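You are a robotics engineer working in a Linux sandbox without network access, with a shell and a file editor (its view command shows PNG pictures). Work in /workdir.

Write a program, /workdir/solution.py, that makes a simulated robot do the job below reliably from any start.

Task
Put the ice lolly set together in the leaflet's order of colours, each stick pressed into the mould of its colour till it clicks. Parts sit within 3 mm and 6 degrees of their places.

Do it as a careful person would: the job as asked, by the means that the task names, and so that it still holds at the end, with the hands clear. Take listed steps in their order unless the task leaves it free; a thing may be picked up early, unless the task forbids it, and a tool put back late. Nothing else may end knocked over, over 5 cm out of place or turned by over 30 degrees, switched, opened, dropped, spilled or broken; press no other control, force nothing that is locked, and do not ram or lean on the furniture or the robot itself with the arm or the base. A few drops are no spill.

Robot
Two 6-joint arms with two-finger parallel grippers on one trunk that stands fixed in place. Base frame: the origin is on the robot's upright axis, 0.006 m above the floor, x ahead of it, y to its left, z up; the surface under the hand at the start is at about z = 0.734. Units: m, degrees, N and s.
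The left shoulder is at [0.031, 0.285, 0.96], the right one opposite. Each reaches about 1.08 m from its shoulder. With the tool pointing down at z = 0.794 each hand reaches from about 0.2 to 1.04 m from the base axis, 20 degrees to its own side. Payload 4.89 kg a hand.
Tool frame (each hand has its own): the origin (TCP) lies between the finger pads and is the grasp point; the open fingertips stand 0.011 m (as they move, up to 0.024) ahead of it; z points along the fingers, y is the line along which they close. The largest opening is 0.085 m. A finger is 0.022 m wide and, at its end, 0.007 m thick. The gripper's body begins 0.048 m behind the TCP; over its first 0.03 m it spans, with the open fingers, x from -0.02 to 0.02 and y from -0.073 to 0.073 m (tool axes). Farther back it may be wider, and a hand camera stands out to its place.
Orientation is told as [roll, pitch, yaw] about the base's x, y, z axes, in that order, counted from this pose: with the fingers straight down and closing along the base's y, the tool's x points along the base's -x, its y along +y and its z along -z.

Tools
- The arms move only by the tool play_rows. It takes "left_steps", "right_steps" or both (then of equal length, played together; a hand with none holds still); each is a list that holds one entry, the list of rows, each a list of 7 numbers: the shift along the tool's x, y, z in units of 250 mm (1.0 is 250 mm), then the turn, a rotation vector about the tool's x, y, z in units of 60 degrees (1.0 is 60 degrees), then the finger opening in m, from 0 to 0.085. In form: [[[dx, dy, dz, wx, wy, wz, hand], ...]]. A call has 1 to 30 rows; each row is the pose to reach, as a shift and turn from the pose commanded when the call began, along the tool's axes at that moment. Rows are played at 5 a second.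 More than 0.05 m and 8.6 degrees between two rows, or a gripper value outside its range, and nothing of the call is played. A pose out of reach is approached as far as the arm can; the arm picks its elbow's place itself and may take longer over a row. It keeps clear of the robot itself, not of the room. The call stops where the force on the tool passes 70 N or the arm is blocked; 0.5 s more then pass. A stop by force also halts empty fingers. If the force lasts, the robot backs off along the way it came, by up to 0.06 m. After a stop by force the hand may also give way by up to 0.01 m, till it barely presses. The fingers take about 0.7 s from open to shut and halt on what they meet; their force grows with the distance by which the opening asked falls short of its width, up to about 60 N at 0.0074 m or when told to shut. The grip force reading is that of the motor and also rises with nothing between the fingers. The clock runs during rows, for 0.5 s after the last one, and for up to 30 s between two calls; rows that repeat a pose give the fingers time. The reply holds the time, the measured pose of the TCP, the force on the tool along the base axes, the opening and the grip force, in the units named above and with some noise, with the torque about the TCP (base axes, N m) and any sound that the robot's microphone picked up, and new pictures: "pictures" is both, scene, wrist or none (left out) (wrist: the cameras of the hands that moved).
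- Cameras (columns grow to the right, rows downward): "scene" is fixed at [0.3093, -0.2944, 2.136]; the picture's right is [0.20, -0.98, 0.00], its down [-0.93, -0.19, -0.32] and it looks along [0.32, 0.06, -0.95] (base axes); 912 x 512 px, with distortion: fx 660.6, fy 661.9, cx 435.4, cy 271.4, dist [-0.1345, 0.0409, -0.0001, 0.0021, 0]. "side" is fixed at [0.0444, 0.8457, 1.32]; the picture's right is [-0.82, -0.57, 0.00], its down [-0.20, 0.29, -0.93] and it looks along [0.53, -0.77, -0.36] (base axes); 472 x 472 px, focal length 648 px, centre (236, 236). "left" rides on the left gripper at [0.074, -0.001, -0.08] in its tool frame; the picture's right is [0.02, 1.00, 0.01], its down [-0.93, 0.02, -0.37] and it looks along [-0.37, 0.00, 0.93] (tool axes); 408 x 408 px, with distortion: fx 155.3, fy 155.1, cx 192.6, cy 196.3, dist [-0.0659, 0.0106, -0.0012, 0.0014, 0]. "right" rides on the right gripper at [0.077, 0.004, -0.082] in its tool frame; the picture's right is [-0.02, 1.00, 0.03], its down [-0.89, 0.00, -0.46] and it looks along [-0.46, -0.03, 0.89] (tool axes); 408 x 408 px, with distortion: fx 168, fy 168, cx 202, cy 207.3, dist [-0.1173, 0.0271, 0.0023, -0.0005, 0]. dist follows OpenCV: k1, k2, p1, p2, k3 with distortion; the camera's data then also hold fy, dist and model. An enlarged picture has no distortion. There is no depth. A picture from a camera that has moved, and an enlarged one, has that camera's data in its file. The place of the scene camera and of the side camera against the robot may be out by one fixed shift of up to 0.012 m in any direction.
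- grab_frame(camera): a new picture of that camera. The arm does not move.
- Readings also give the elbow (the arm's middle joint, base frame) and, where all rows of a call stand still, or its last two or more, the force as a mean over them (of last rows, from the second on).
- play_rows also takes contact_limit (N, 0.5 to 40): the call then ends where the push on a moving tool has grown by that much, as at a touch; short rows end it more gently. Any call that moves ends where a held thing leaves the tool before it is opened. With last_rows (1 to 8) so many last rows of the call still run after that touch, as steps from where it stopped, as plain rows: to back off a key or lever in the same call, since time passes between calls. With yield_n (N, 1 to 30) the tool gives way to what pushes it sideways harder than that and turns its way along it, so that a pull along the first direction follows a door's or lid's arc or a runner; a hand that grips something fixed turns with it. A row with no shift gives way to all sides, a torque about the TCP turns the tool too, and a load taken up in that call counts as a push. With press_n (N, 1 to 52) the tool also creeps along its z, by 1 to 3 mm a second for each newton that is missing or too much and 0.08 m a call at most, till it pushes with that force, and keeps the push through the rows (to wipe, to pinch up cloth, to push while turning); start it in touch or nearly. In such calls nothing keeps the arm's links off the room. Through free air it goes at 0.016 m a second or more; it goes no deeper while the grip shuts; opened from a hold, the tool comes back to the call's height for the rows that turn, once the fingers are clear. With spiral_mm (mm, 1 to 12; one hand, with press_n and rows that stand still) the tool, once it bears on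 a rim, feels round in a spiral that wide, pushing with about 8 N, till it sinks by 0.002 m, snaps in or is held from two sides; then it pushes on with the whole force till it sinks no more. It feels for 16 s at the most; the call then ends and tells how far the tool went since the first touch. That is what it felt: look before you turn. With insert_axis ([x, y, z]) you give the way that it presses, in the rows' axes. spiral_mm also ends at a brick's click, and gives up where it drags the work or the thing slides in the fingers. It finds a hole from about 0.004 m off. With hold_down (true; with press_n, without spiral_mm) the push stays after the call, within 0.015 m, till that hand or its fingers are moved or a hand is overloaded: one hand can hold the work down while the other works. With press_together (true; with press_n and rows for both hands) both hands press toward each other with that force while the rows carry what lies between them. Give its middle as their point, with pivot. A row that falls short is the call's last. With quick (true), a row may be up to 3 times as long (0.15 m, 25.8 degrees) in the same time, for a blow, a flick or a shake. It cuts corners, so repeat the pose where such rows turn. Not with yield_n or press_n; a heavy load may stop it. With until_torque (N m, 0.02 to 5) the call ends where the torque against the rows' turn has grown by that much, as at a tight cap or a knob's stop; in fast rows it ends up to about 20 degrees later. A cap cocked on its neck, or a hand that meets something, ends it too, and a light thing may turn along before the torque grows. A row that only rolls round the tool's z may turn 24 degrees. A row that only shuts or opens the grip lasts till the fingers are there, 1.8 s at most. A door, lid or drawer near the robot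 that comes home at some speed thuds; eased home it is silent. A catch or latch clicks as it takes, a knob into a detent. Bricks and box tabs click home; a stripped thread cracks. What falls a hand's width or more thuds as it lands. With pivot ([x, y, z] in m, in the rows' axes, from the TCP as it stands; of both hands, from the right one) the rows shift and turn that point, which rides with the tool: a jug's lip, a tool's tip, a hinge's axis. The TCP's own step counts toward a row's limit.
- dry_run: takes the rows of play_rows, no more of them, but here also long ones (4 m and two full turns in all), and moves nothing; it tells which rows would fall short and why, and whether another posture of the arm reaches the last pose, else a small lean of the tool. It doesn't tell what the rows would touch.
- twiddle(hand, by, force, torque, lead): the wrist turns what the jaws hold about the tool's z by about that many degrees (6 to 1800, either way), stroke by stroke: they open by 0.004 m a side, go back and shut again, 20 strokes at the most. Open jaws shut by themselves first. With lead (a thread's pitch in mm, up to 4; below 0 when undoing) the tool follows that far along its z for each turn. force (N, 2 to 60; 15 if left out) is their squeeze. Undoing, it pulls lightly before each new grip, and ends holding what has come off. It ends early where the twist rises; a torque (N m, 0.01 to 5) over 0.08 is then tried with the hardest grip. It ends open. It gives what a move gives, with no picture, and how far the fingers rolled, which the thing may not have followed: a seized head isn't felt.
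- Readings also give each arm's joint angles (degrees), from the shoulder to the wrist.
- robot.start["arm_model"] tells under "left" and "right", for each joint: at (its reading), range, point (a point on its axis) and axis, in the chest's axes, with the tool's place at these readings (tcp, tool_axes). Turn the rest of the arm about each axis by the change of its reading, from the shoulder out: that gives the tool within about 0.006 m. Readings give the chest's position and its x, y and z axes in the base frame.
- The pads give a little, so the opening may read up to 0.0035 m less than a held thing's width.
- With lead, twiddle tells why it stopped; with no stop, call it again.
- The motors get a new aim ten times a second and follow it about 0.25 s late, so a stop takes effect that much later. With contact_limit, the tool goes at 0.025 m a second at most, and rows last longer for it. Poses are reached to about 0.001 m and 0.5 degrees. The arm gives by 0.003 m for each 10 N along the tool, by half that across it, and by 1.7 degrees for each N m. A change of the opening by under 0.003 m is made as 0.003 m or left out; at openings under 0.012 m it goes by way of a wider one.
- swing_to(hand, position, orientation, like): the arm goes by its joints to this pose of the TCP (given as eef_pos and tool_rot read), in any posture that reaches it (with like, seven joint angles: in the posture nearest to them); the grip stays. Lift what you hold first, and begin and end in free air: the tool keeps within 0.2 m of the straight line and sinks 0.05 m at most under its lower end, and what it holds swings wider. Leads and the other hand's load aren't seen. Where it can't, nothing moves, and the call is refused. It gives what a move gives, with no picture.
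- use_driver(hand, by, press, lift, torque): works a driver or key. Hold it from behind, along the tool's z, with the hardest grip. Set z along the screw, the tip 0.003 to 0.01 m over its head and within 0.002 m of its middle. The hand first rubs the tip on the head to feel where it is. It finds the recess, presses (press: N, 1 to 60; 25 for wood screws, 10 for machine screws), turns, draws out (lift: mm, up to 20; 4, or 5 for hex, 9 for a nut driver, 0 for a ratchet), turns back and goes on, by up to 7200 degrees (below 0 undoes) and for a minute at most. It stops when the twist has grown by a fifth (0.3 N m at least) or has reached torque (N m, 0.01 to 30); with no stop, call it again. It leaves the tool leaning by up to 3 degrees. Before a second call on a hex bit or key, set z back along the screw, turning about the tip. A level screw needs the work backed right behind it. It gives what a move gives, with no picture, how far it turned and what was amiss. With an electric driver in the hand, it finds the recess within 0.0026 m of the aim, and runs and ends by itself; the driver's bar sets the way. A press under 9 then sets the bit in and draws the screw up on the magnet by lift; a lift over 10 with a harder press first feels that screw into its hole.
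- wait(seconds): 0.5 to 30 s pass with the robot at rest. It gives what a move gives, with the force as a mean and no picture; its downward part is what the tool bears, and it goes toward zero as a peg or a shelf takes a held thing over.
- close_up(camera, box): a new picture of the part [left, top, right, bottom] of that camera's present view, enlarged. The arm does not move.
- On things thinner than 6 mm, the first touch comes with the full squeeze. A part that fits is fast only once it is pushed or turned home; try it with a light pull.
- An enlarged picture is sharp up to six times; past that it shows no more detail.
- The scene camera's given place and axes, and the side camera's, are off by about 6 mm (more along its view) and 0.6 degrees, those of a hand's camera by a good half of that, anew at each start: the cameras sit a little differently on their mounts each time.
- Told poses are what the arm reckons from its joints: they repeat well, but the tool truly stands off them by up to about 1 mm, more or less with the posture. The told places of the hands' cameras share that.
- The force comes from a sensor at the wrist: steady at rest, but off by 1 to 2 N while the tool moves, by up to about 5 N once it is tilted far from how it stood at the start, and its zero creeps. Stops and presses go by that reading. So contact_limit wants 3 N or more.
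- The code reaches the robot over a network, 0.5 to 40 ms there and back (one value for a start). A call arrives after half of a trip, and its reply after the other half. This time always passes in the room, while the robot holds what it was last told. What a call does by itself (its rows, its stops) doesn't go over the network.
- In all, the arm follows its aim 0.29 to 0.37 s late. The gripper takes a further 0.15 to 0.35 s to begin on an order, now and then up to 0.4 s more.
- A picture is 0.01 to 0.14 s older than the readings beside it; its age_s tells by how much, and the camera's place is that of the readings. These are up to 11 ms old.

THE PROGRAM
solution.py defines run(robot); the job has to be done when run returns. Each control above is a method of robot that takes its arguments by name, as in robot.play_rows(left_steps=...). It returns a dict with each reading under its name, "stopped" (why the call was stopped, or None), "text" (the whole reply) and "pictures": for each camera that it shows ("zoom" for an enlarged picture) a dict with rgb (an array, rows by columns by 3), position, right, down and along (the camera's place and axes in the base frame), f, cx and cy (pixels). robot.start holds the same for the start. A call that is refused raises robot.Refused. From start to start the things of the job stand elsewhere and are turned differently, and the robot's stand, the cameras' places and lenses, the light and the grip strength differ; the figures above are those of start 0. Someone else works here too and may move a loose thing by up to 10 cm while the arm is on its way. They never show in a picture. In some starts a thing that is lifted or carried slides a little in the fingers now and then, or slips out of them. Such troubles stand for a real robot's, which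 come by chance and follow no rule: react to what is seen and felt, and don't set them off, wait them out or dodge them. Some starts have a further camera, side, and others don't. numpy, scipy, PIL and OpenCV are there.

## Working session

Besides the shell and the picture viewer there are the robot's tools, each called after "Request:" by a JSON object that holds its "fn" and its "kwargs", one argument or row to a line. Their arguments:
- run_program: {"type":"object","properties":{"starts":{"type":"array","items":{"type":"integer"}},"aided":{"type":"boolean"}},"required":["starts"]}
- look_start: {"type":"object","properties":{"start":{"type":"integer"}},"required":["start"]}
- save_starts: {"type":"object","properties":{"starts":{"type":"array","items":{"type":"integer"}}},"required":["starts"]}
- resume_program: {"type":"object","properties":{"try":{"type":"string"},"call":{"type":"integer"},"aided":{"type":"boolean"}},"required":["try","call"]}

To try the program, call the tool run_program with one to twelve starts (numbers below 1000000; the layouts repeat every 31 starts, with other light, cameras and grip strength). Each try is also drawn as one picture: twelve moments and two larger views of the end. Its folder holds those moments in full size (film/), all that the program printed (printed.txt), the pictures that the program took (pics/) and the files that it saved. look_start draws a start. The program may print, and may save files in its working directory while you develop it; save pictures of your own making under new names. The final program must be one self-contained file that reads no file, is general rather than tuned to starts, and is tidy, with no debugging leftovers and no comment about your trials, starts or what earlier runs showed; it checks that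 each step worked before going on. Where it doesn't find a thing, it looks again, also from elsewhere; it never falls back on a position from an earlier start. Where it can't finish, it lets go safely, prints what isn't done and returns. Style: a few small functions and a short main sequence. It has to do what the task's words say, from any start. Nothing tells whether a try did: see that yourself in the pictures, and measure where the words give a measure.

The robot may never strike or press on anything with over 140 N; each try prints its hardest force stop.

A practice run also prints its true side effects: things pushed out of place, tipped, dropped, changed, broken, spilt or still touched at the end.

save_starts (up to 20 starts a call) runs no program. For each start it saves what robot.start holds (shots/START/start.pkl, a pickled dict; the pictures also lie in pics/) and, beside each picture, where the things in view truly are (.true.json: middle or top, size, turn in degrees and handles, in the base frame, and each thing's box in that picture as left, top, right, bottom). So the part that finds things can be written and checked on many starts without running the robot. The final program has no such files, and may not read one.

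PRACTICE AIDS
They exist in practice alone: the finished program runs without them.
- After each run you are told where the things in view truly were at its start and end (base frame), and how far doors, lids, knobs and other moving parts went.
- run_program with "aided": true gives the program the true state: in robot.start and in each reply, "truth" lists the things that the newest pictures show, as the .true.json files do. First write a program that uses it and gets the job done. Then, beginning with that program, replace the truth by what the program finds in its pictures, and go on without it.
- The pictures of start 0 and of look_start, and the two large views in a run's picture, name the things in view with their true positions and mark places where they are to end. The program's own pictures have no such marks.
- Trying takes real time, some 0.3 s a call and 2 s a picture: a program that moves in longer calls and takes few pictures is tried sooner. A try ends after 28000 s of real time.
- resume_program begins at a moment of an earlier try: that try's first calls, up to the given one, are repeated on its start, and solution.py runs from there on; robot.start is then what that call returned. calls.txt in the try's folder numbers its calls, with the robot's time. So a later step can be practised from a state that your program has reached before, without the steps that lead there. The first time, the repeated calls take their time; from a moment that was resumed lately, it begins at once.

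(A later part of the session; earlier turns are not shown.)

Request:
{"fn": "run_program", "kwargs": {
  "starts": [300,301,302,303,304,305,306,307,308,309,310,311]
}}

```text
start 300: the program ran to its end; ended at 598 s after 339 calls; force stops 0; side effects: none; picture: runs/043_start300/film.png
truly, at the start (base frame, m): lolly stand middle [0.704, 0.036, 0.787], turned 118.0 degrees; lolly rack middle [0.841, 0.422, 0.766], turned 179.0 degrees; lolly mould middle [0.884, 0.06, 0.785], turned -105.0 degrees; lolly mould middle [0.889, 0.002, 0.785], turned -75.0 degrees; lolly mould middle [0.687, 0.3, 0.791], turned -117.0 degrees; lolly mould middle [0.752, 0.25, 0.791], turned 88.0 degrees; lolly mould middle [0.951, 0.178, 0.785], turned -144.0 degrees; lolly mould middle [0.838, 0.323, 0.791], turned 88.0 degrees; lolly stick middle [0.672, -0.235, 0.761], turned -152.0 degrees; lolly stick middle [0.836, -0.188, 0.795], turned -91.0 degrees; lolly stick middle [0.88, -0.111, 0.757], turned 125.0 degrees; lolly stick middle [0.715, -0.309, 0.761], turned -87.0 degrees; lolly stick middle [0.752, -0.186, 0.795], turned -91.0 degrees; lolly stick middle [0.834, -0.264, 0.795], turned -91.0 degrees; mould board middle [0.833, 0.329, 0.765], turned -92.0 degrees
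truly, at the end (base frame, m): lolly stand middle [0.704, 0.036, 0.787], turned 118.0 degrees; lolly rack middle [0.704, 0.037, 0.821], turned 118.0 degrees; lolly mould middle [0.75, -0.051, 0.804], turned -62.0 degrees; lolly mould middle [0.731, -0.017, 0.804], turned 118.0 degrees; lolly mould middle [0.713, 0.019, 0.804], turned -62.0 degrees; lolly mould middle [0.695, 0.054, 0.804], turned 118.0 degrees; lolly mould middle [0.676, 0.09, 0.804], turned -63.0 degrees; lolly mould middle [0.658, 0.126, 0.804], turned 118.0 degrees; lolly stick middle [0.751, -0.051, 0.841], turned 118.0 degrees; lolly stick middle [0.732, -0.016, 0.841], turned -62.0 degrees; lolly stick middle [0.713, 0.019, 0.841], turned -62.0 degrees; lolly stick middle [0.695, 0.054, 0.841], turned -62.0 degrees; lolly stick middle [0.676, 0.09, 0.841], turned -63.0 degrees; lolly stick middle [0.659, 0.126, 0.841], turned -62.0 degrees
Trouble: the yellow stick is not seen in the other hand.
The set is put together.

start 301: the program ran to its end; ended at 619 s after 348 calls; force stops 0; side effects: none; picture: runs/043_start301/film.png
truly, at the start (base frame, m): lolly stand middle [0.666, 0.301, 0.792], turned 35.0 degrees; lolly rack middle [0.749, 0.7, 0.773], turned 178.0 degrees; lolly mould middle [0.671, 0.551, 0.796], turned 92.0 degrees; lolly mould middle [0.838, 0.398, 0.79], turned -140.0 degrees; lolly mould middle [0.747, 0.554, 0.796], turned -91.0 degrees; lolly mould middle [0.745, 0.622, 0.796], turned -88.0 degrees; lolly mould middle [1.031, 0.605, 0.79], turned 32.0 degrees; lolly mould middle [0.611, 0.556, 0.796], turned -22.0 degrees; lolly stick middle [0.949, 0.054, 0.764], turned -91.0 degrees; lolly stick middle [0.575, 0.04, 0.767],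 turned 117.0 degrees; lolly stick middle [0.845, -0.023, 0.764], turned -18.0 degrees; lolly stick middle [0.593, 0.118, 0.764], turned 40.0 degrees; lolly stick middle [0.744, 0.026, 0.799], turned 105.0 degrees; lolly stick middle [0.727, 0.091, 0.799], turned -80.0 degrees; yellow t-shirt middle [0.717, -0.169, 0.783], its own corners (two of the hem, then the upper outer ends) [[0.636, -0.176, 0.751], [0.71, -0.16, 0.751], [0.762, -0.269, 0.751], [0.661, -0.099, 0.751]], the middle of its top edge [0.808, -0.193, 0.751], 20% lying open; stick board middle [0.731, 0.057, 0.772], turned -75.0 degrees
truly, at the end (base frame, m): lolly stand middle [0.666, 0.301, 0.792], turned 35.0 degrees; lolly rack middle [0.667, 0.301, 0.822], turned 35.0 degrees; lolly mould middle [0.593, 0.249, 0.807], turned 35.0 degrees; lolly mould middle [0.622, 0.27, 0.807], turned -145.0 degrees; lolly mould middle [0.652, 0.29, 0.807], turned -145.0 degrees; lolly mould middle [0.682, 0.311, 0.807], turned -145.0 degrees; lolly mould middle [0.712, 0.332, 0.807], turned -145.0 degrees; lolly mould middle [0.742, 0.353, 0.807], turned 35.0 degrees; lolly stick middle [0.593, 0.249, 0.841], turned 35.0 degrees; lolly stick middle [0.623, 0.269, 0.841], turned 35.0 degrees; lolly stick middle [0.652, 0.29, 0.841], turned -145.0 degrees; lolly stick middle [0.682, 0.311, 0.841], turned -145.0 degrees; lolly stick middle [0.712, 0.331, 0.841], turned 36.0 degrees; lolly stick middle [0.742, 0.352, 0.841], turned -144.0 degrees
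The set is put together.

start 302: the program ran to its end; ended at 663 s after 343 calls; force stops 0; side effects: none; picture: runs/043_start302/film.png
truly, at the start (base frame, m): lolly stand middle [0.771, 0.03, 0.783], turned -24.0 degrees; lolly rack middle [0.903, 0.391, 0.763], turned 176.0 degrees; lolly mould middle [0.709, 0.266, 0.781], turned 175.0 degrees; lolly mould middle [0.81, 0.157, 0.781], turned 150.0 degrees; lolly mould middle [0.799, 0.327, 0.787], turned 80.0 degrees; lolly mould middle [0.917, 0.138, 0.781], turned 102.0 degrees; lolly mould middle [1.089, 0.285, 0.781], turned 9.0 degrees; lolly mould middle [0.878, 0.313, 0.787], turned 80.0 degrees; lolly stick middle [0.832, -0.128, 0.753], turned -41.0 degrees; lolly stick middle [0.681, -0.196, 0.761], turned 98.0 degrees; lolly stick middle [0.976, -0.274, 0.759], turned 20.0 degrees; lolly stick middle [0.748, -0.203, 0.79], turned 96.0 degrees; lolly stick middle [0.836, -0.268, 0.79], turned 96.0 degrees; lolly stick middle [0.828, -0.195, 0.79], turned 96.0 degrees; stick board middle [0.827, -0.232, 0.762], turned -84.0 degrees; yellow t-shirt middle [0.773, -0.459, 0.772], its own corners (two of the hem, then the upper outer ends) [[0.692, -0.461, 0.74], [0.767, -0.45, 0.74], [0.811, -0.562, 0.74], [0.723, -0.385, 0.74]], the middle of its top edge [0.863, -0.49, 0.741], 20% lying open
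truly, at the end (base frame, m): lolly stand middle [0.771, 0.029, 0.783], turned -24.0 degrees; lolly rack middle [0.772, 0.03, 0.815], turned 156.0 degrees; lolly mould middle [0.685, 0.069, 0.799], turned 156.0 degrees; lolly mould middle [0.72, 0.053, 0.799], turned 156.0 degrees; lolly mould middle [0.754, 0.038, 0.799], turned -24.0 degrees; lolly mould middle [0.79, 0.021, 0.799], turned 156.0 degrees; lolly mould middle [0.824, 0.006, 0.799], turned -24.0 degrees; lolly mould middle [0.859, -0.009, 0.799], turned -24.0 degrees; lolly stick middle [0.686, 0.069, 0.834], turned 156.0 degrees; lolly stick middle [0.72, 0.053, 0.834], turned 155.0 degrees; lolly stick middle [0.755, 0.038, 0.835], turned -25.0 degrees; lolly stick middle [0.79, 0.022, 0.834], turned 156.0 degrees; lolly stick middle [0.824, 0.006, 0.834], turned -24.0 degrees; lolly stick middle [0.859, -0.009, 0.835], turned 156.0 degrees
Trouble: the orange mould slipped out of the fingers.
The set is put together.

start 303: the program ran to its end; ended at 645 s after 346 calls; force stops 0; side effects: none; picture: runs/043_start303/film.png
truly, at the start (base frame, m): lolly stand middle [0.78, -0.055, 0.787], turned 38.0 degrees; lolly rack middle [0.826, 0.324, 0.766], turned -178.0 degrees; lolly mould middle [0.919, 0.231, 0.791], turned 92.0 degrees; lolly mould middle [0.695, 0.214, 0.791], turned -168.0 degrees; lolly mould middle [0.754, 0.148, 0.791], turned -86.0 degrees; lolly mould middle [1.057, 0.218, 0.785], turned 139.0 degrees; lolly mould middle [0.838, 0.152, 0.791], turned 92.0 degrees; lolly mould middle [0.835, 0.227, 0.791], turned -88.0 degrees; lolly stick middle [0.726, -0.259, 0.763], turned 95.0 degrees; lolly stick middle [0.854, -0.359, 0.795],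 turned -102.0 degrees; lolly stick middle [0.714, -0.376, 0.763], turned 76.0 degrees; lolly stick middle [0.937, -0.095, 0.757], turned -140.0 degrees; lolly stick middle [0.868, -0.284, 0.795], turned -101.0 degrees; lolly stick middle [0.925, -0.206, 0.757], turned 174.0 degrees; mould board middle [0.83, 0.232, 0.765], turned -88.0 degrees; red flannel middle [0.814, 0.484, 0.756], its own corners [[0.808, 0.484, 0.744], [0.906, 0.572, 0.745], [0.917, 0.392, 0.744], [0.668, 0.427, 0.743]], 50% lying open
truly, at the end (base frame, m): lolly stand middle [0.78, -0.055, 0.787], turned 38.0 degrees; lolly rack middle [0.78, -0.055, 0.82], turned -142.0 degrees; lolly mould middle [0.702, -0.116, 0.804], turned 38.0 degrees; lolly mould middle [0.733, -0.091, 0.804], turned -142.0 degrees; lolly mould middle [0.765, -0.067, 0.804], turned -142.0 degrees; lolly mould middle [0.796, -0.042, 0.804], turned -142.0 degrees; lolly mould middle [0.827, -0.017, 0.804], turned 38.0 degrees; lolly mould middle [0.859, 0.007, 0.804], turned -142.0 degrees; lolly stick middle [0.702, -0.117, 0.841], turned 38.0 degrees; lolly stick middle [0.733, -0.091, 0.841], turned -142.0 degrees; lolly stick middle [0.765, -0.067, 0.841], turned -142.0 degrees; lolly stick middle [0.796, -0.042, 0.841], turned -142.0 degrees; lolly stick middle [0.827, -0.018, 0.841], turned -142.0 degrees; lolly stick middle [0.859, 0.007, 0.841], turned -143.0 degrees
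The set is put together.

start 304: the program ran to its end; ended at 614 s after 331 calls; force stops 0; side effects: none; picture: runs/043_start304/film.png
truly, at the start (base frame, m): lolly stand middle [0.742, -0.086, 0.784], turned -95.0 degrees; lolly rack middle [0.844, 0.252, 0.764], turned 178.0 degrees; lolly mould middle [0.844, -0.099, 0.782], turned 84.0 degrees; lolly mould middle [0.839, -0.19, 0.782], turned -92.0 degrees; lolly mould middle [0.762, 0.19, 0.788], turned 84.0 degrees; lolly mould middle [0.623, 0.103, 0.762], turned 116.0 degrees; lolly mould middle [0.84, 0.182, 0.788], turned 84.0 degrees; lolly mould middle [0.901, -0.04, 0.782], turned -155.0 degrees; lolly stick middle [0.644, -0.351, 0.76], turned -149.0 degrees; lolly stick middle [0.724, -0.256, 0.756], turned -21.0 degrees; lolly stick middle [0.71, -0.454, 0.759], turned -8.0 degrees; lolly stick middle [0.806, -0.476, 0.756], turned -168.0 degrees; lolly stick middle [0.792, -0.319, 0.791], turned 86.0 degrees; lolly stick middle [0.794, -0.39, 0.791], turned 91.0 degrees; stick board middle [0.788, -0.355, 0.763], turned -89.0 degrees; yellow t-shirt middle [0.738, -0.597, 0.774], its own corners (two of the hem, then the upper outer ends) [[0.657, -0.598, 0.742], [0.732, -0.587, 0.742], [0.775, -0.7, 0.742], [0.688, -0.522, 0.742]], the middle of its top edge [0.827, -0.628, 0.742], 20% lying open
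truly, at the end (base frame, m): lolly stand middle [0.742, -0.086, 0.784], turned -95.0 degrees; lolly rack middle [0.742, -0.086, 0.815], turned 85.0 degrees; lolly mould middle [0.75, 0.007, 0.8], turned 85.0 degrees; lolly mould middle [0.746, -0.03, 0.8], turned -95.0 degrees; lolly mould middle [0.743, -0.068, 0.8], turned 85.0 degrees; lolly mould middle [0.74, -0.105, 0.8], turned -95.0 degrees; lolly mould middle [0.737, -0.142, 0.8], turned 85.0 degrees; lolly mould middle [0.735, -0.18, 0.8], turned -94.0 degrees; lolly stick middle [0.75, 0.006, 0.835], turned -95.0 degrees; lolly stick middle [0.747, -0.03, 0.835], turned 85.0 degrees; lolly stick middle [0.744, -0.068, 0.835], turned -95.0 degrees; lolly stick middle [0.74, -0.105, 0.835], turned -96.0 degrees; lolly stick middle [0.738, -0.142, 0.835], turned 85.0 degrees; lolly stick middle [0.735, -0.18, 0.835], turned 86.0 degrees
The set is put together.

start 305: the program ran to its end; ended at 590 s after 319 calls; force stops 0; side effects: none; picture: runs/043_start305/film.png
truly, at the start (base frame, m): lolly stand middle [0.731, 0.105, 0.777], turned -153.0 degrees; lolly rack middle [0.87, 0.407, 0.757], turned 176.0 degrees; lolly mould middle [0.958, 0.108, 0.775], turned 71.0 degrees; lolly mould middle [0.88, -0.097, 0.775], turned 169.0 degrees; lolly mould middle [0.702, 0.335, 0.775], turned -114.0 degrees; lolly mould middle [0.786, 0.269, 0.781], turned 89.0 degrees; lolly mould middle [0.942, 0.184, 0.775], turned 111.0 degrees; lolly mould middle [0.864, 0.337, 0.781], turned 89.0 degrees; lolly stick middle [0.773, -0.13, 0.749], turned -23.0 degrees; lolly stick middle [0.784, -0.028, 0.749], turned 87.0 degrees; lolly stick middle [0.966, -0.362, 0.749], turned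 169.0 degrees; lolly stick middle [0.945, -0.041, 0.749], turned 87.0 degrees; lolly stick middle [0.828, -0.203, 0.784], turned 81.0 degrees; lolly stick middle [0.818, -0.272, 0.784], turned 86.0 degrees; stick board middle [0.818, -0.237, 0.757], turned -99.0 degrees; mould board middle [0.859, 0.342, 0.757], turned -91.0 degrees
truly, at the end (base frame, m): lolly stand middle [0.732, 0.105, 0.777], turned -153.0 degrees; lolly rack middle [0.732, 0.105, 0.807], turned 27.0 degrees; lolly mould middle [0.813, 0.147, 0.792], turned 27.0 degrees; lolly mould middle [0.781, 0.13, 0.792], turned -152.0 degrees; lolly mould middle [0.749, 0.113, 0.792], turned -152.0 degrees; lolly mould middle [0.716, 0.097, 0.792], turned 28.0 degrees; lolly mould middle [0.684, 0.08, 0.792], turned 27.0 degrees; lolly mould middle [0.652, 0.063, 0.792], turned 27.0 degrees; lolly stick middle [0.813, 0.147, 0.826], turned -153.0 degrees; lolly stick middle [0.781, 0.13, 0.826], turned 28.0 degrees; lolly stick middle [0.749, 0.113, 0.826], turned -153.0 degrees; lolly stick middle [0.716, 0.096, 0.826], turned 28.0 degrees; lolly stick middle [0.684, 0.08, 0.826], turned 27.0 degrees; lolly stick middle [0.651, 0.064, 0.826], turned 27.0 degrees
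The set is put together.

start 306: the program ran to its end; ended at 618 s after 341 calls; force stops 0; side effects: none; picture: runs/043_start306/film.png
truly, at the start (base frame, m): lolly stand middle [0.757, -0.006, 0.777], turned -95.0 degrees; lolly rack middle [0.878, 0.361, 0.757], turned -5.0 degrees; lolly mould middle [0.868, 0.269, 0.781], turned -95.0 degrees; lolly mould middle [0.86, -0.013, 0.775], turned 136.0 degrees; lolly mould middle [0.696, 0.274, 0.775], turned -40.0 degrees; lolly mould middle [0.946, 0.081, 0.775], turned -17.0 degrees; lolly mould middle [0.868, 0.062, 0.775], turned 101.0 degrees; lolly mould middle [0.782, 0.204, 0.781], turned -95.0 degrees; lolly stick middle [0.946, -0.382, 0.748], turned -13.0 degrees; lolly stick middle [0.794, -0.316, 0.784], turned -106.0 degrees; lolly stick middle [0.883, -0.117, 0.748], turned 17.0 degrees; lolly stick middle [0.675, -0.206, 0.755], turned -147.0 degrees; lolly stick middle [0.651, -0.28, 0.754], turned -153.0 degrees; lolly stick middle [0.807, -0.245, 0.784], turned -96.0 degrees; mould board middle [0.863, 0.275, 0.756], turned -95.0 degrees; yellow t-shirt middle [0.744, -0.512, 0.766], its own corners (two of the hem, then the upper outer ends) [[0.663, -0.511, 0.734], [0.738, -0.502, 0.734], [0.779, -0.615, 0.734], [0.695, -0.436, 0.734]], the middle of its top edge [0.833, -0.544, 0.735], 20% lying open
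truly, at the end (base frame, m): lolly stand middle [0.757, -0.006, 0.777], turned -95.0 degrees; lolly rack middle [0.757, -0.006, 0.809], turned 85.0 degrees; lolly mould middle [0.765, 0.088, 0.793], turned -94.0 degrees; lolly mould middle [0.762, 0.051, 0.793], turned 85.0 degrees; lolly mould middle [0.758, 0.012, 0.793], turned -95.0 degrees; lolly mould middle [0.756, -0.025, 0.793], turned -94.0 degrees; lolly mould middle [0.752, -0.063, 0.793], turned 85.0 degrees; lolly mould middle [0.749, -0.101, 0.793], turned -95.0 degrees; lolly stick middle [0.765, 0.088, 0.828], turned -94.0 degrees; lolly stick middle [0.762, 0.051, 0.829], turned -96.0 degrees; lolly stick middle [0.758, 0.012, 0.828], turned -95.0 degrees; lolly stick middle [0.756, -0.025, 0.828], turned -94.0 degrees; lolly stick middle [0.753, -0.063, 0.828], turned -95.0 degrees; lolly stick middle [0.75, -0.101, 0.828], turned -94.0 degrees
Trouble: the fingers shut to 35.7 mm, not on the yellow stick.
The set is put together.

start 307: the program ran to its end; ended at 588 s after 331 calls; force stops 0; side effects: none; picture: runs/043_start307/film.png
truly, at the start (base frame, m): lolly stand middle [0.762, -0.01, 0.787], turned -85.0 degrees; lolly rack middle [0.806, 0.367, 0.766], turned -175.0 degrees; lolly mould middle [0.945, 0.101, 0.785], turned -31.0 degrees; lolly mould middle [0.87, 0.009, 0.785], turned 140.0 degrees; lolly mould middle [0.668, 0.29, 0.791], turned 134.0 degrees; lolly mould middle [0.82, 0.272, 0.791], turned 95.0 degrees; lolly mould middle [1.038, 0.282, 0.764], turned 94.0 degrees; lolly mould middle [0.678, 0.194, 0.791], turned -19.0 degrees; lolly stick middle [0.875, -0.308, 0.795], turned -84.0 degrees; lolly stick middle [0.722, -0.234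, 0.763], turned -81.0 degrees; lolly stick middle [0.932, -0.386, 0.757], turned -78.0 degrees; lolly stick middle [0.869, -0.233, 0.795], turned -85.0 degrees; lolly stick middle [0.747, -0.279, 0.795], turned 33.0 degrees; lolly stick middle [1.056, -0.3, 0.757], turned -104.0 degrees; stick board middle [0.867, -0.272, 0.765], turned -85.0 degrees; yellow t-shirt middle [0.855, -0.513, 0.774], its own corners (two of the hem, then the upper outer ends) [[0.776, -0.529, 0.742], [0.847, -0.505, 0.742], [0.91, -0.608, 0.742], [0.793, -0.449, 0.742]], the middle of its top edge [0.949, -0.528, 0.742], 20% lying open
truly, at the end (base frame, m): lolly stand middle [0.762, -0.01, 0.787], turned -85.0 degrees; lolly rack middle [0.762, -0.011, 0.82], turned -85.0 degrees; lolly mould middle [0.752, 0.088, 0.803], turned -85.0 degrees; lolly mould middle [0.757, 0.048, 0.803], turned 95.0 degrees; lolly mould middle [0.761, 0.009, 0.803], turned 95.0 degrees; lolly mould middle [0.764, -0.03, 0.803], turned 95.0 degrees; lolly mould middle [0.767, -0.071, 0.803], turned -85.0 degrees; lolly mould middle [0.772, -0.111, 0.803], turned -85.0 degrees; lolly stick middle [0.753, 0.088, 0.841], turned -85.0 degrees; lolly stick middle [0.757, 0.048, 0.841], turned -85.0 degrees; lolly stick middle [0.761, 0.009, 0.841], turned -85.0 degrees; lolly stick middle [0.764, -0.031, 0.841], turned -85.0 degrees; lolly stick middle [0.768, -0.071, 0.841], turned 95.0 degrees; lolly stick middle [0.772, -0.111, 0.841], turned 95.0 degrees
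The set is put together.

start 308: the program ran to its end; ended at 613 s after 344 calls; force stops 0; side effects: none; picture: runs/043_start308/film.png
truly, at the start (base frame, m): lolly stand middle [0.711, -0.129, 0.779], turned -177.0 degrees; lolly rack middle [0.833, 0.269, 0.758], turned -2.0 degrees; lolly mould middle [0.751, 0.104, 0.783], turned 88.0 degrees; lolly mould middle [0.865, 0.013, 0.777], turned 112.0 degrees; lolly mould middle [0.598, 0.122, 0.746], turned 1.0 degrees; lolly mould middle [0.936, 0.01, 0.777], turned -58.0 degrees; lolly mould middle [0.77, 0.006, 0.777], turned -98.0 degrees; lolly mould middle [0.835, 0.175, 0.783], turned 88.0 degrees; lolly stick middle [0.94, -0.164, 0.75], turned 83.0 degrees; lolly stick middle [0.804, -0.41, 0.786], turned 91.0 degrees; lolly stick middle [0.939, -0.234, 0.75], turned -4.0 degrees; lolly stick middle [0.662, -0.411, 0.756], turned 89.0 degrees; lolly stick middle [0.652, -0.308, 0.754], turned -175.0 degrees; lolly stick middle [0.803, -0.337, 0.786], turned -93.0 degrees; stick board middle [0.799, -0.374, 0.757], turned -89.0 degrees; mould board middle [0.83, 0.18, 0.757], turned -92.0 degrees
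truly, at the end (base frame, m): lolly stand middle [0.711, -0.129, 0.779], turned -177.0 degrees; lolly rack middle [0.712, -0.128, 0.811], turned -177.0 degrees; lolly mould middle [0.808, -0.122, 0.795], turned 3.0 degrees; lolly mould middle [0.769, -0.125, 0.795], turned -176.0 degrees; lolly mould middle [0.732, -0.127, 0.795], turned 3.0 degrees; lolly mould middle [0.693, -0.129, 0.795], turned 3.0 degrees; lolly mould middle [0.655, -0.131, 0.795], turned -177.0 degrees; lolly mould middle [0.616, -0.133, 0.795], turned 3.0 degrees; lolly stick middle [0.808, -0.123, 0.831], turned 3.0 degrees; lolly stick middle [0.769, -0.125, 0.831], turned 3.0 degrees; lolly stick middle [0.732, -0.127, 0.831], turned 3.0 degrees; lolly stick middle [0.693, -0.129, 0.831], turned 3.0 degrees; lolly stick middle [0.655, -0.131, 0.831], turned -177.0 degrees; lolly stick middle [0.616, -0.133, 0.831], turned -177.0 degrees
The set is put together.

start 309: the program ran to its end; ended at 605 s after 341 calls; force stops 0; side effects: none; picture: runs/043_start309/film.png
truly, at the start (base frame, m): lolly stand middle [0.769, 0.008, 0.776], turned 36.0 degrees; lolly rack middle [0.863, 0.362, 0.757], turned 177.0 degrees; lolly mould middle [0.984, 0.1, 0.774], turned 16.0 degrees; lolly mould middle [0.855, 0.294, 0.78], turned 84.0 degrees; lolly mould middle [0.777, 0.302, 0.78], turned 84.0 degrees; lolly mould middle [0.933, -0.081, 0.774], turned 129.0 degrees; lolly mould middle [1.106, 0.276, 0.774], turned -171.0 degrees; lolly mould middle [0.714, 0.274, 0.78], turned -51.0 degrees; lolly stick middle [0.845, -0.201, 0.784], turned -93.0 degrees; lolly stick middle [0.767, -0.197, 0.784], turned -93.0 degrees; lolly stick middle [0.895, -0.331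, 0.752], turned -38.0 degrees; lolly stick middle [0.676, -0.189, 0.748], turned 153.0 degrees; lolly stick middle [0.841, -0.272, 0.784], turned -99.0 degrees; lolly stick middle [0.733, -0.331, 0.748], turned 156.0 degrees; stick board middle [0.838, -0.236, 0.756], turned -93.0 degrees; yellow t-shirt middle [0.804, -0.482, 0.767], its own corners (two of the hem, then the upper outer ends) [[0.724, -0.487, 0.735], [0.797, -0.472, 0.735], [0.846, -0.583, 0.734], [0.751, -0.409, 0.734]], the middle of its top edge [0.895, -0.509, 0.735], 20% lying open
truly, at the end (base frame, m): lolly stand middle [0.77, 0.007, 0.776], turned 36.0 degrees; lolly rack middle [0.77, 0.007, 0.808], turned 36.0 degrees; lolly mould middle [0.695, -0.048, 0.792], turned 36.0 degrees; lolly mould middle [0.725, -0.026, 0.792], turned 36.0 degrees; lolly mould middle [0.755, -0.004, 0.792], turned 36.0 degrees; lolly mould middle [0.784, 0.018, 0.792], turned -144.0 degrees; lolly mould middle [0.815, 0.04, 0.792], turned -143.0 degrees; lolly mould middle [0.845, 0.062, 0.792], turned 36.0 degrees; lolly stick middle [0.695, -0.048, 0.827], turned -144.0 degrees; lolly stick middle [0.725, -0.026, 0.827], turned -144.0 degrees; lolly stick middle [0.756, -0.004, 0.827], turned -144.0 degrees; lolly stick middle [0.785, 0.018, 0.827], turned 37.0 degrees; lolly stick middle [0.815, 0.04, 0.827], turned -144.0 degrees; lolly stick middle [0.846, 0.062, 0.827], turned -144.0 degrees
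The set is put together.

start 310: the program ran to its end; ended at 668 s after 365 calls; force stops 0; side effects: none; picture: runs/043_start310/film.png
truly, at the start (base frame, m): lolly stand middle [0.695, -0.17, 0.776], turned 135.0 degrees; lolly rack middle [0.87, 0.17, 0.757], turned 170.0 degrees; lolly mould middle [0.859, -0.208, 0.774], turned -122.0 degrees; lolly mould middle [0.968, -0.076, 0.755], turned -137.0 degrees; lolly mould middle [0.702, 0.083, 0.774], turned 107.0 degrees; lolly mould middle [0.779, 0.029, 0.78], turned 86.0 degrees; lolly mould middle [0.86, 0.092, 0.78], turned 86.0 degrees; lolly mould middle [0.936, 0.087, 0.78], turned 86.0 degrees; lolly stick middle [0.586, -0.383, 0.749], turned 87.0 degrees; lolly stick middle [0.674, -0.353, 0.749], turned 75.0 degrees; lolly stick middle [0.88, -0.305, 0.749], turned -174.0 degrees; lolly stick middle [0.956, -0.539, 0.749], turned -75.0 degrees; lolly stick middle [0.792, -0.486, 0.783], turned -92.0 degrees; lolly stick middle [0.795, -0.416, 0.783], turned -92.0 degrees; stick board middle [0.789, -0.451, 0.756], turned -92.0 degrees; yellow t-shirt middle [0.733, -0.68, 0.768], its own corners (two of the hem, then the upper outer ends) [[0.652, -0.68, 0.736], [0.726, -0.67, 0.736], [0.768, -0.783, 0.735], [0.684, -0.605, 0.735]], the middle of its top edge [0.821, -0.712, 0.736], 20% lying open
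truly, at the end (base frame, m): lolly stand middle [0.695, -0.17, 0.776], turned 135.0 degrees; lolly rack middle [0.695, -0.171, 0.807], turned -45.0 degrees; lolly mould middle [0.759, -0.235, 0.791], turned -45.0 degrees; lolly mould middle [0.733, -0.21, 0.791], turned -45.0 degrees; lolly mould middle [0.708, -0.184, 0.791], turned 135.0 degrees; lolly mould middle [0.683, -0.158, 0.791], turned 135.0 degrees; lolly mould middle [0.657, -0.133, 0.791], turned 135.0 degrees; lolly mould middle [0.631, -0.107, 0.791], turned 135.0 degrees; lolly stick middle [0.759, -0.235, 0.825], turned 135.0 degrees; lolly stick middle [0.733, -0.21, 0.825], turned 135.0 degrees; lolly stick middle [0.708, -0.184, 0.825], turned -45.0 degrees; lolly stick middle [0.683, -0.158, 0.826], turned -47.0 degrees; lolly stick middle [0.657, -0.133, 0.826], turned -45.0 degrees; lolly stick middle [0.632, -0.107, 0.825], turned -45.0 degrees
The set is put together.

start 311: the program ran to its end; ended at 572 s after 322 calls; force stops 0; side effects: none; picture: runs/043_start311/film.png
truly, at the start (base frame, m): lolly stand middle [0.78, 0.087, 0.782], turned -96.0 degrees; lolly rack middle [0.849, 0.456, 0.761], turned -172.0 degrees; lolly mould middle [0.938, 0.198, 0.779], turned 164.0 degrees; lolly mould middle [0.845, 0.299, 0.786], turned 94.0 degrees; lolly mould middle [0.694, 0.323, 0.786], turned -52.0 degrees; lolly mould middle [0.84, 0.374, 0.786], turned 94.0 degrees; lolly mould middle [0.921, 0.127, 0.779], turned 170.0 degrees; lolly mould middle [0.761, 0.293, 0.786], turned 94.0 degrees; lolly stick middle [0.843, -0.073, 0.752], turned -16.0 degrees; lolly stick middle [0.693, -0.004, 0.752], turned 169.0 degrees; lolly stick middle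 [0.969, -0.049, 0.752], turned 24.0 degrees; lolly stick middle [0.876, -0.145, 0.789], turned -92.0 degrees; lolly stick middle [0.869, -0.22, 0.789], turned -95.0 degrees; lolly stick middle [1.029, -0.16, 0.756], turned 46.0 degrees; mould board middle [0.835, 0.379, 0.76], turned -86.0 degrees; stick board middle [0.867, -0.182, 0.76], turned -95.0 degrees
truly, at the end (base frame, m): lolly stand middle [0.781, 0.086, 0.782], turned -95.0 degrees; lolly rack middle [0.78, 0.085, 0.815], turned -95.0 degrees; lolly mould middle [0.789, 0.184, 0.798], turned -95.0 degrees; lolly mould middle [0.785, 0.145, 0.798], turned 85.0 degrees; lolly mould middle [0.782, 0.105, 0.798], turned -96.0 degrees; lolly mould middle [0.778, 0.065, 0.798], turned 84.0 degrees; lolly mould middle [0.774, 0.025, 0.798], turned 84.0 degrees; lolly mould middle [0.77, -0.014, 0.798], turned 85.0 degrees; lolly stick middle [0.79, 0.184, 0.836], turned -95.0 degrees; lolly stick middle [0.785, 0.145, 0.836], turned -96.0 degrees; lolly stick middle [0.782, 0.105, 0.836], turned -96.0 degrees; lolly stick middle [0.778, 0.065, 0.836], turned -96.0 degrees; lolly stick middle [0.774, 0.025, 0.836], turned -96.0 degrees; lolly stick middle [0.771, -0.014, 0.836], turned 85.0 degrees
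The set is put together.
```

```bash
cd /workdir && cmp solution.py dev/solution_043.py && echo same && OMP_NUM_THREADS=1 python dev/t_end.py 043 | tail -30; ls -la v/a.jpg
```

```text
same
-rw-r--r-- 1 agent agent 470191 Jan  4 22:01 v/a.jpg
```

```bash
cd /workdir && wc -l solution.py && grep -nE "truth|open\(|pickle|np\.load|imwrite|\.save\(|debug|DBG|trial|start [0-9]" solution.py | head -20; sed -n 1,80p solution.py
```

```text
1851 solution.py
652:        trial = part.at(pose(part.middle, start) @ pose(-part.size * part.shape.middle))
653:        freedom = movable([trial], 4, (3, 3, 8) if upright(part) else 15)
654:        score, _ = fit([trial], view, [freedom], others, (4, 3, 2, 2, 1.5, 1.5, 1, 1))
655:        results.append((score - 0.2 * lacks_handle(view, trial, others), trial))
661:    def trial(x, z, angle, roll):
670:    results = [trial(0, 0, 0, roll) for roll in rolls]
674:        results += itertools.starmap(trial, [*slides, *swings])
914:        trials = [thing.at(thing.place) for thing in self.assembly()]
915:        lead = trials[min(1, len(self.built))]
917:                                  others + trials[2:]))
920:            moved = [trial.at(motion @ trial.place) for trial in trials]
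1494:        score, matches = best_of(fit([trial], view, [movable([trial], 5, 0.5, view.place)], [], (1.5, 1, 1, 0.7, 0.7))
1495:                                 for trial in scan(view, known, 0.013))
"""Put the ice lolly set together: rack on the stand, moulds in the rack, sticks in the moulds.

Things are located by fitting the edges of their shapes to close-ups. Poses are 4 x 4 matrices in
the base frame, in metres and degrees; shapes are drawn in millimetres at the set's nominal size.
"""
import itertools
from collections import namedtuple
from functools import lru_cache

import cv2
import numpy as np
from numpy.linalg import inv, norm
from scipy.optimize import linear_sum_assignment
from scipy.spatial import ConvexHull
from scipy.spatial.transform import Rotation

MM = 0.001
HUES = {"red": 0, "orange": 23, "yellow": 45, "green": 107, "blue": 215, "purple": 288}


class Trouble(Exception):
    """A step did not go as planned."""


# ---------------------------------------------------------------- poses

def pose(position=(0, 0, 0), rotation=np.eye(3)):
    matrix = np.eye(4)
    matrix[:3, :3], matrix[:3, 3] = rotation, position
    return matrix


def shift(x=0, y=0, z=0):
    return pose((x, y, z))


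def turn(axis, degrees):
    return twisted(np.r_[0, 0, 0, np.radians(degrees) * np.eye(3)["xyz".index(axis)]])


def twisted(twist):
    """The pose of a shift and a rotation vector."""
    return pose(twist[:3], cv2.Rodrigues(np.array(twist[3:], float))[0])


def twist_of(matrix):
    return np.r_[matrix[:3, 3], Rotation.from_matrix(matrix[:3, :3]).as_rotvec()]


def apply(matrix, points):
    return points @ matrix[:3, :3].T + matrix[:3, 3]


def distance(first, second):
    return norm((first - second)[:3, 3])


def unit(vectors):
    return vectors / (norm(vectors, axis=-1, keepdims=True) + 1e-12)


def dot(a, b):
    return (a * b).sum(-1)


def ramp(value, low, high):
    return np.clip((value - low) / (high - low), 0, 1)


DOWN = turn("y", 180)


# ---------------------------------------------------------------- shapes

def ring(width, depth, z, radius=0, x=0, y=0):
    """The corners of a level rectangle, rounded by a radius."""
    corners = []
    for quarter, (sx, sy) in enumerate([(1, 1), (-1, 1), (-1, -1), (1, -1)]):
        for angle in np.radians(90 * quarter + np.array([0, 30, 60, 90] if radius else [0])):
            corners.append((x + sx * (width / 2 - radius) + radius * np.cos(angle),
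```

View /workdir/v/a.jpg

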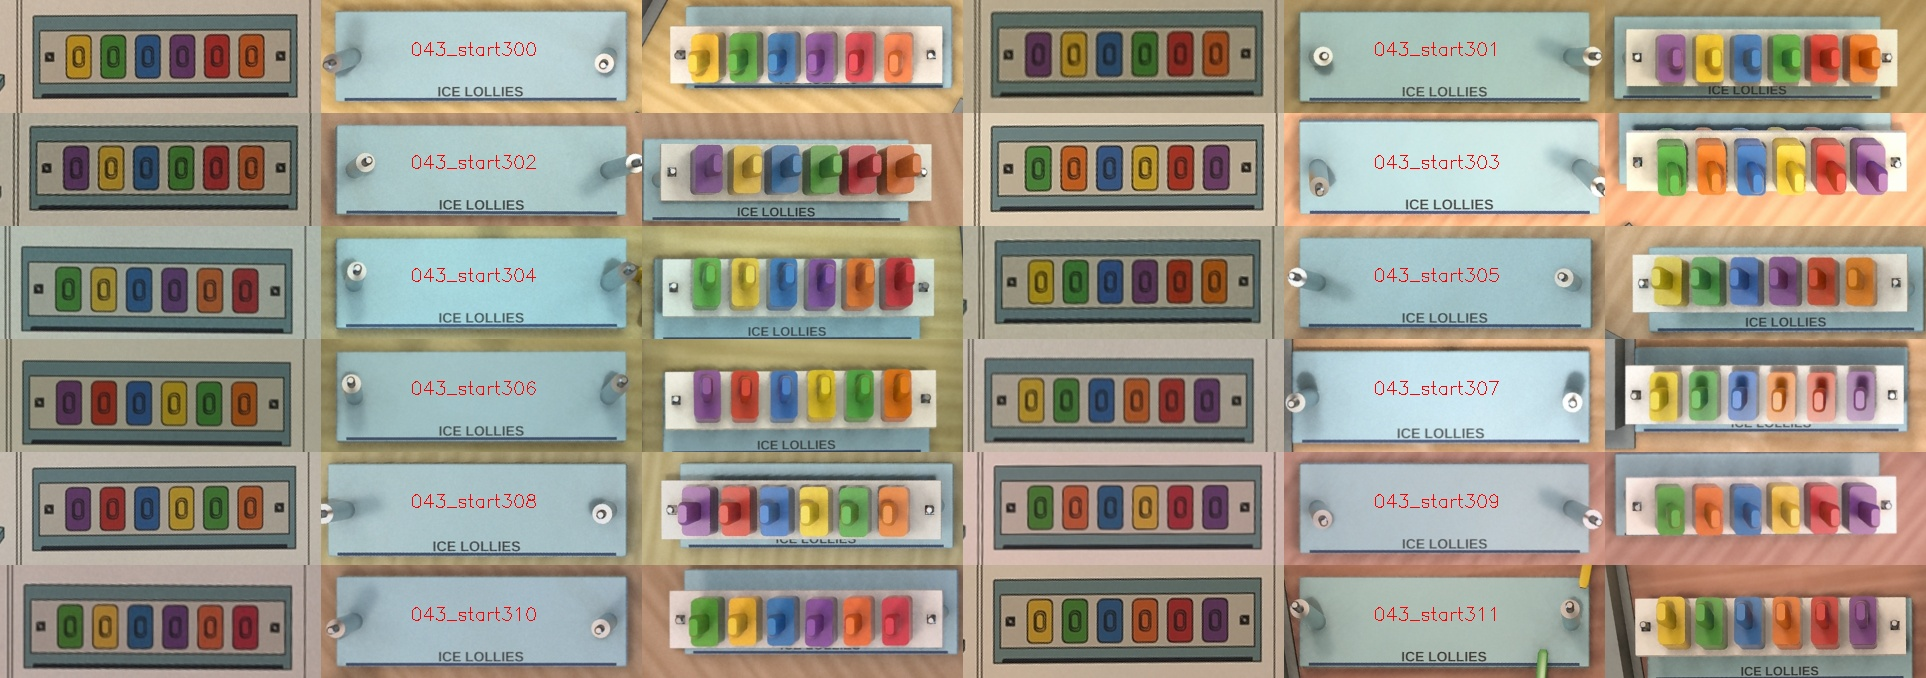

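```bash
cd /workdir && ls -d */043_* 2>/dev/null | head -3; for d in $(ls -d */043_start* 2>/dev/null | grep -v '\.'); do echo "== $d"; cat $d/printed.txt | cut -c1-200 | head -12; done; cat dev/tr | head -40
```

```text
runs/043_start300
runs/043_start301
runs/043_start302
== runs/043_start300
Trouble: the yellow stick is not seen in the other hand.
The set is put together.
== runs/043_start301
The set is put together.
== runs/043_start302
Trouble: the orange mould slipped out of the fingers.
The set is put together.
== runs/043_start303
The set is put together.
== runs/043_start304
The set is put together.
== runs/043_start305
The set is put together.
== runs/043_start306
Trouble: the fingers shut to 35.7 mm, not on the yellow stick.
The set is put together.
== runs/043_start307
The set is put together.
== runs/043_start308
The set is put together.
== runs/043_start309
The set is put together.
== runs/043_start310
The set is put together.
== runs/043_start311
The set is put together.
#!/bin/bash
# trouble summary of a run
for d in /workdir/runs/$1_start*; do echo "== $(basename $d)"; grep -E '!!' $d/log.txt | grep -v "Not done\|The set" | sed -E 's/^\[[0-9]+ (#[0-9]+)\] !! (.*)$/\2\t\1/' | awk -F'\t' '{if($1==p){s=s" "$2}else{if(p)print "  "p,s;p=$1;s=$2}}END{if(p)print "  "p,s}' | cut -c1-150; done
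```

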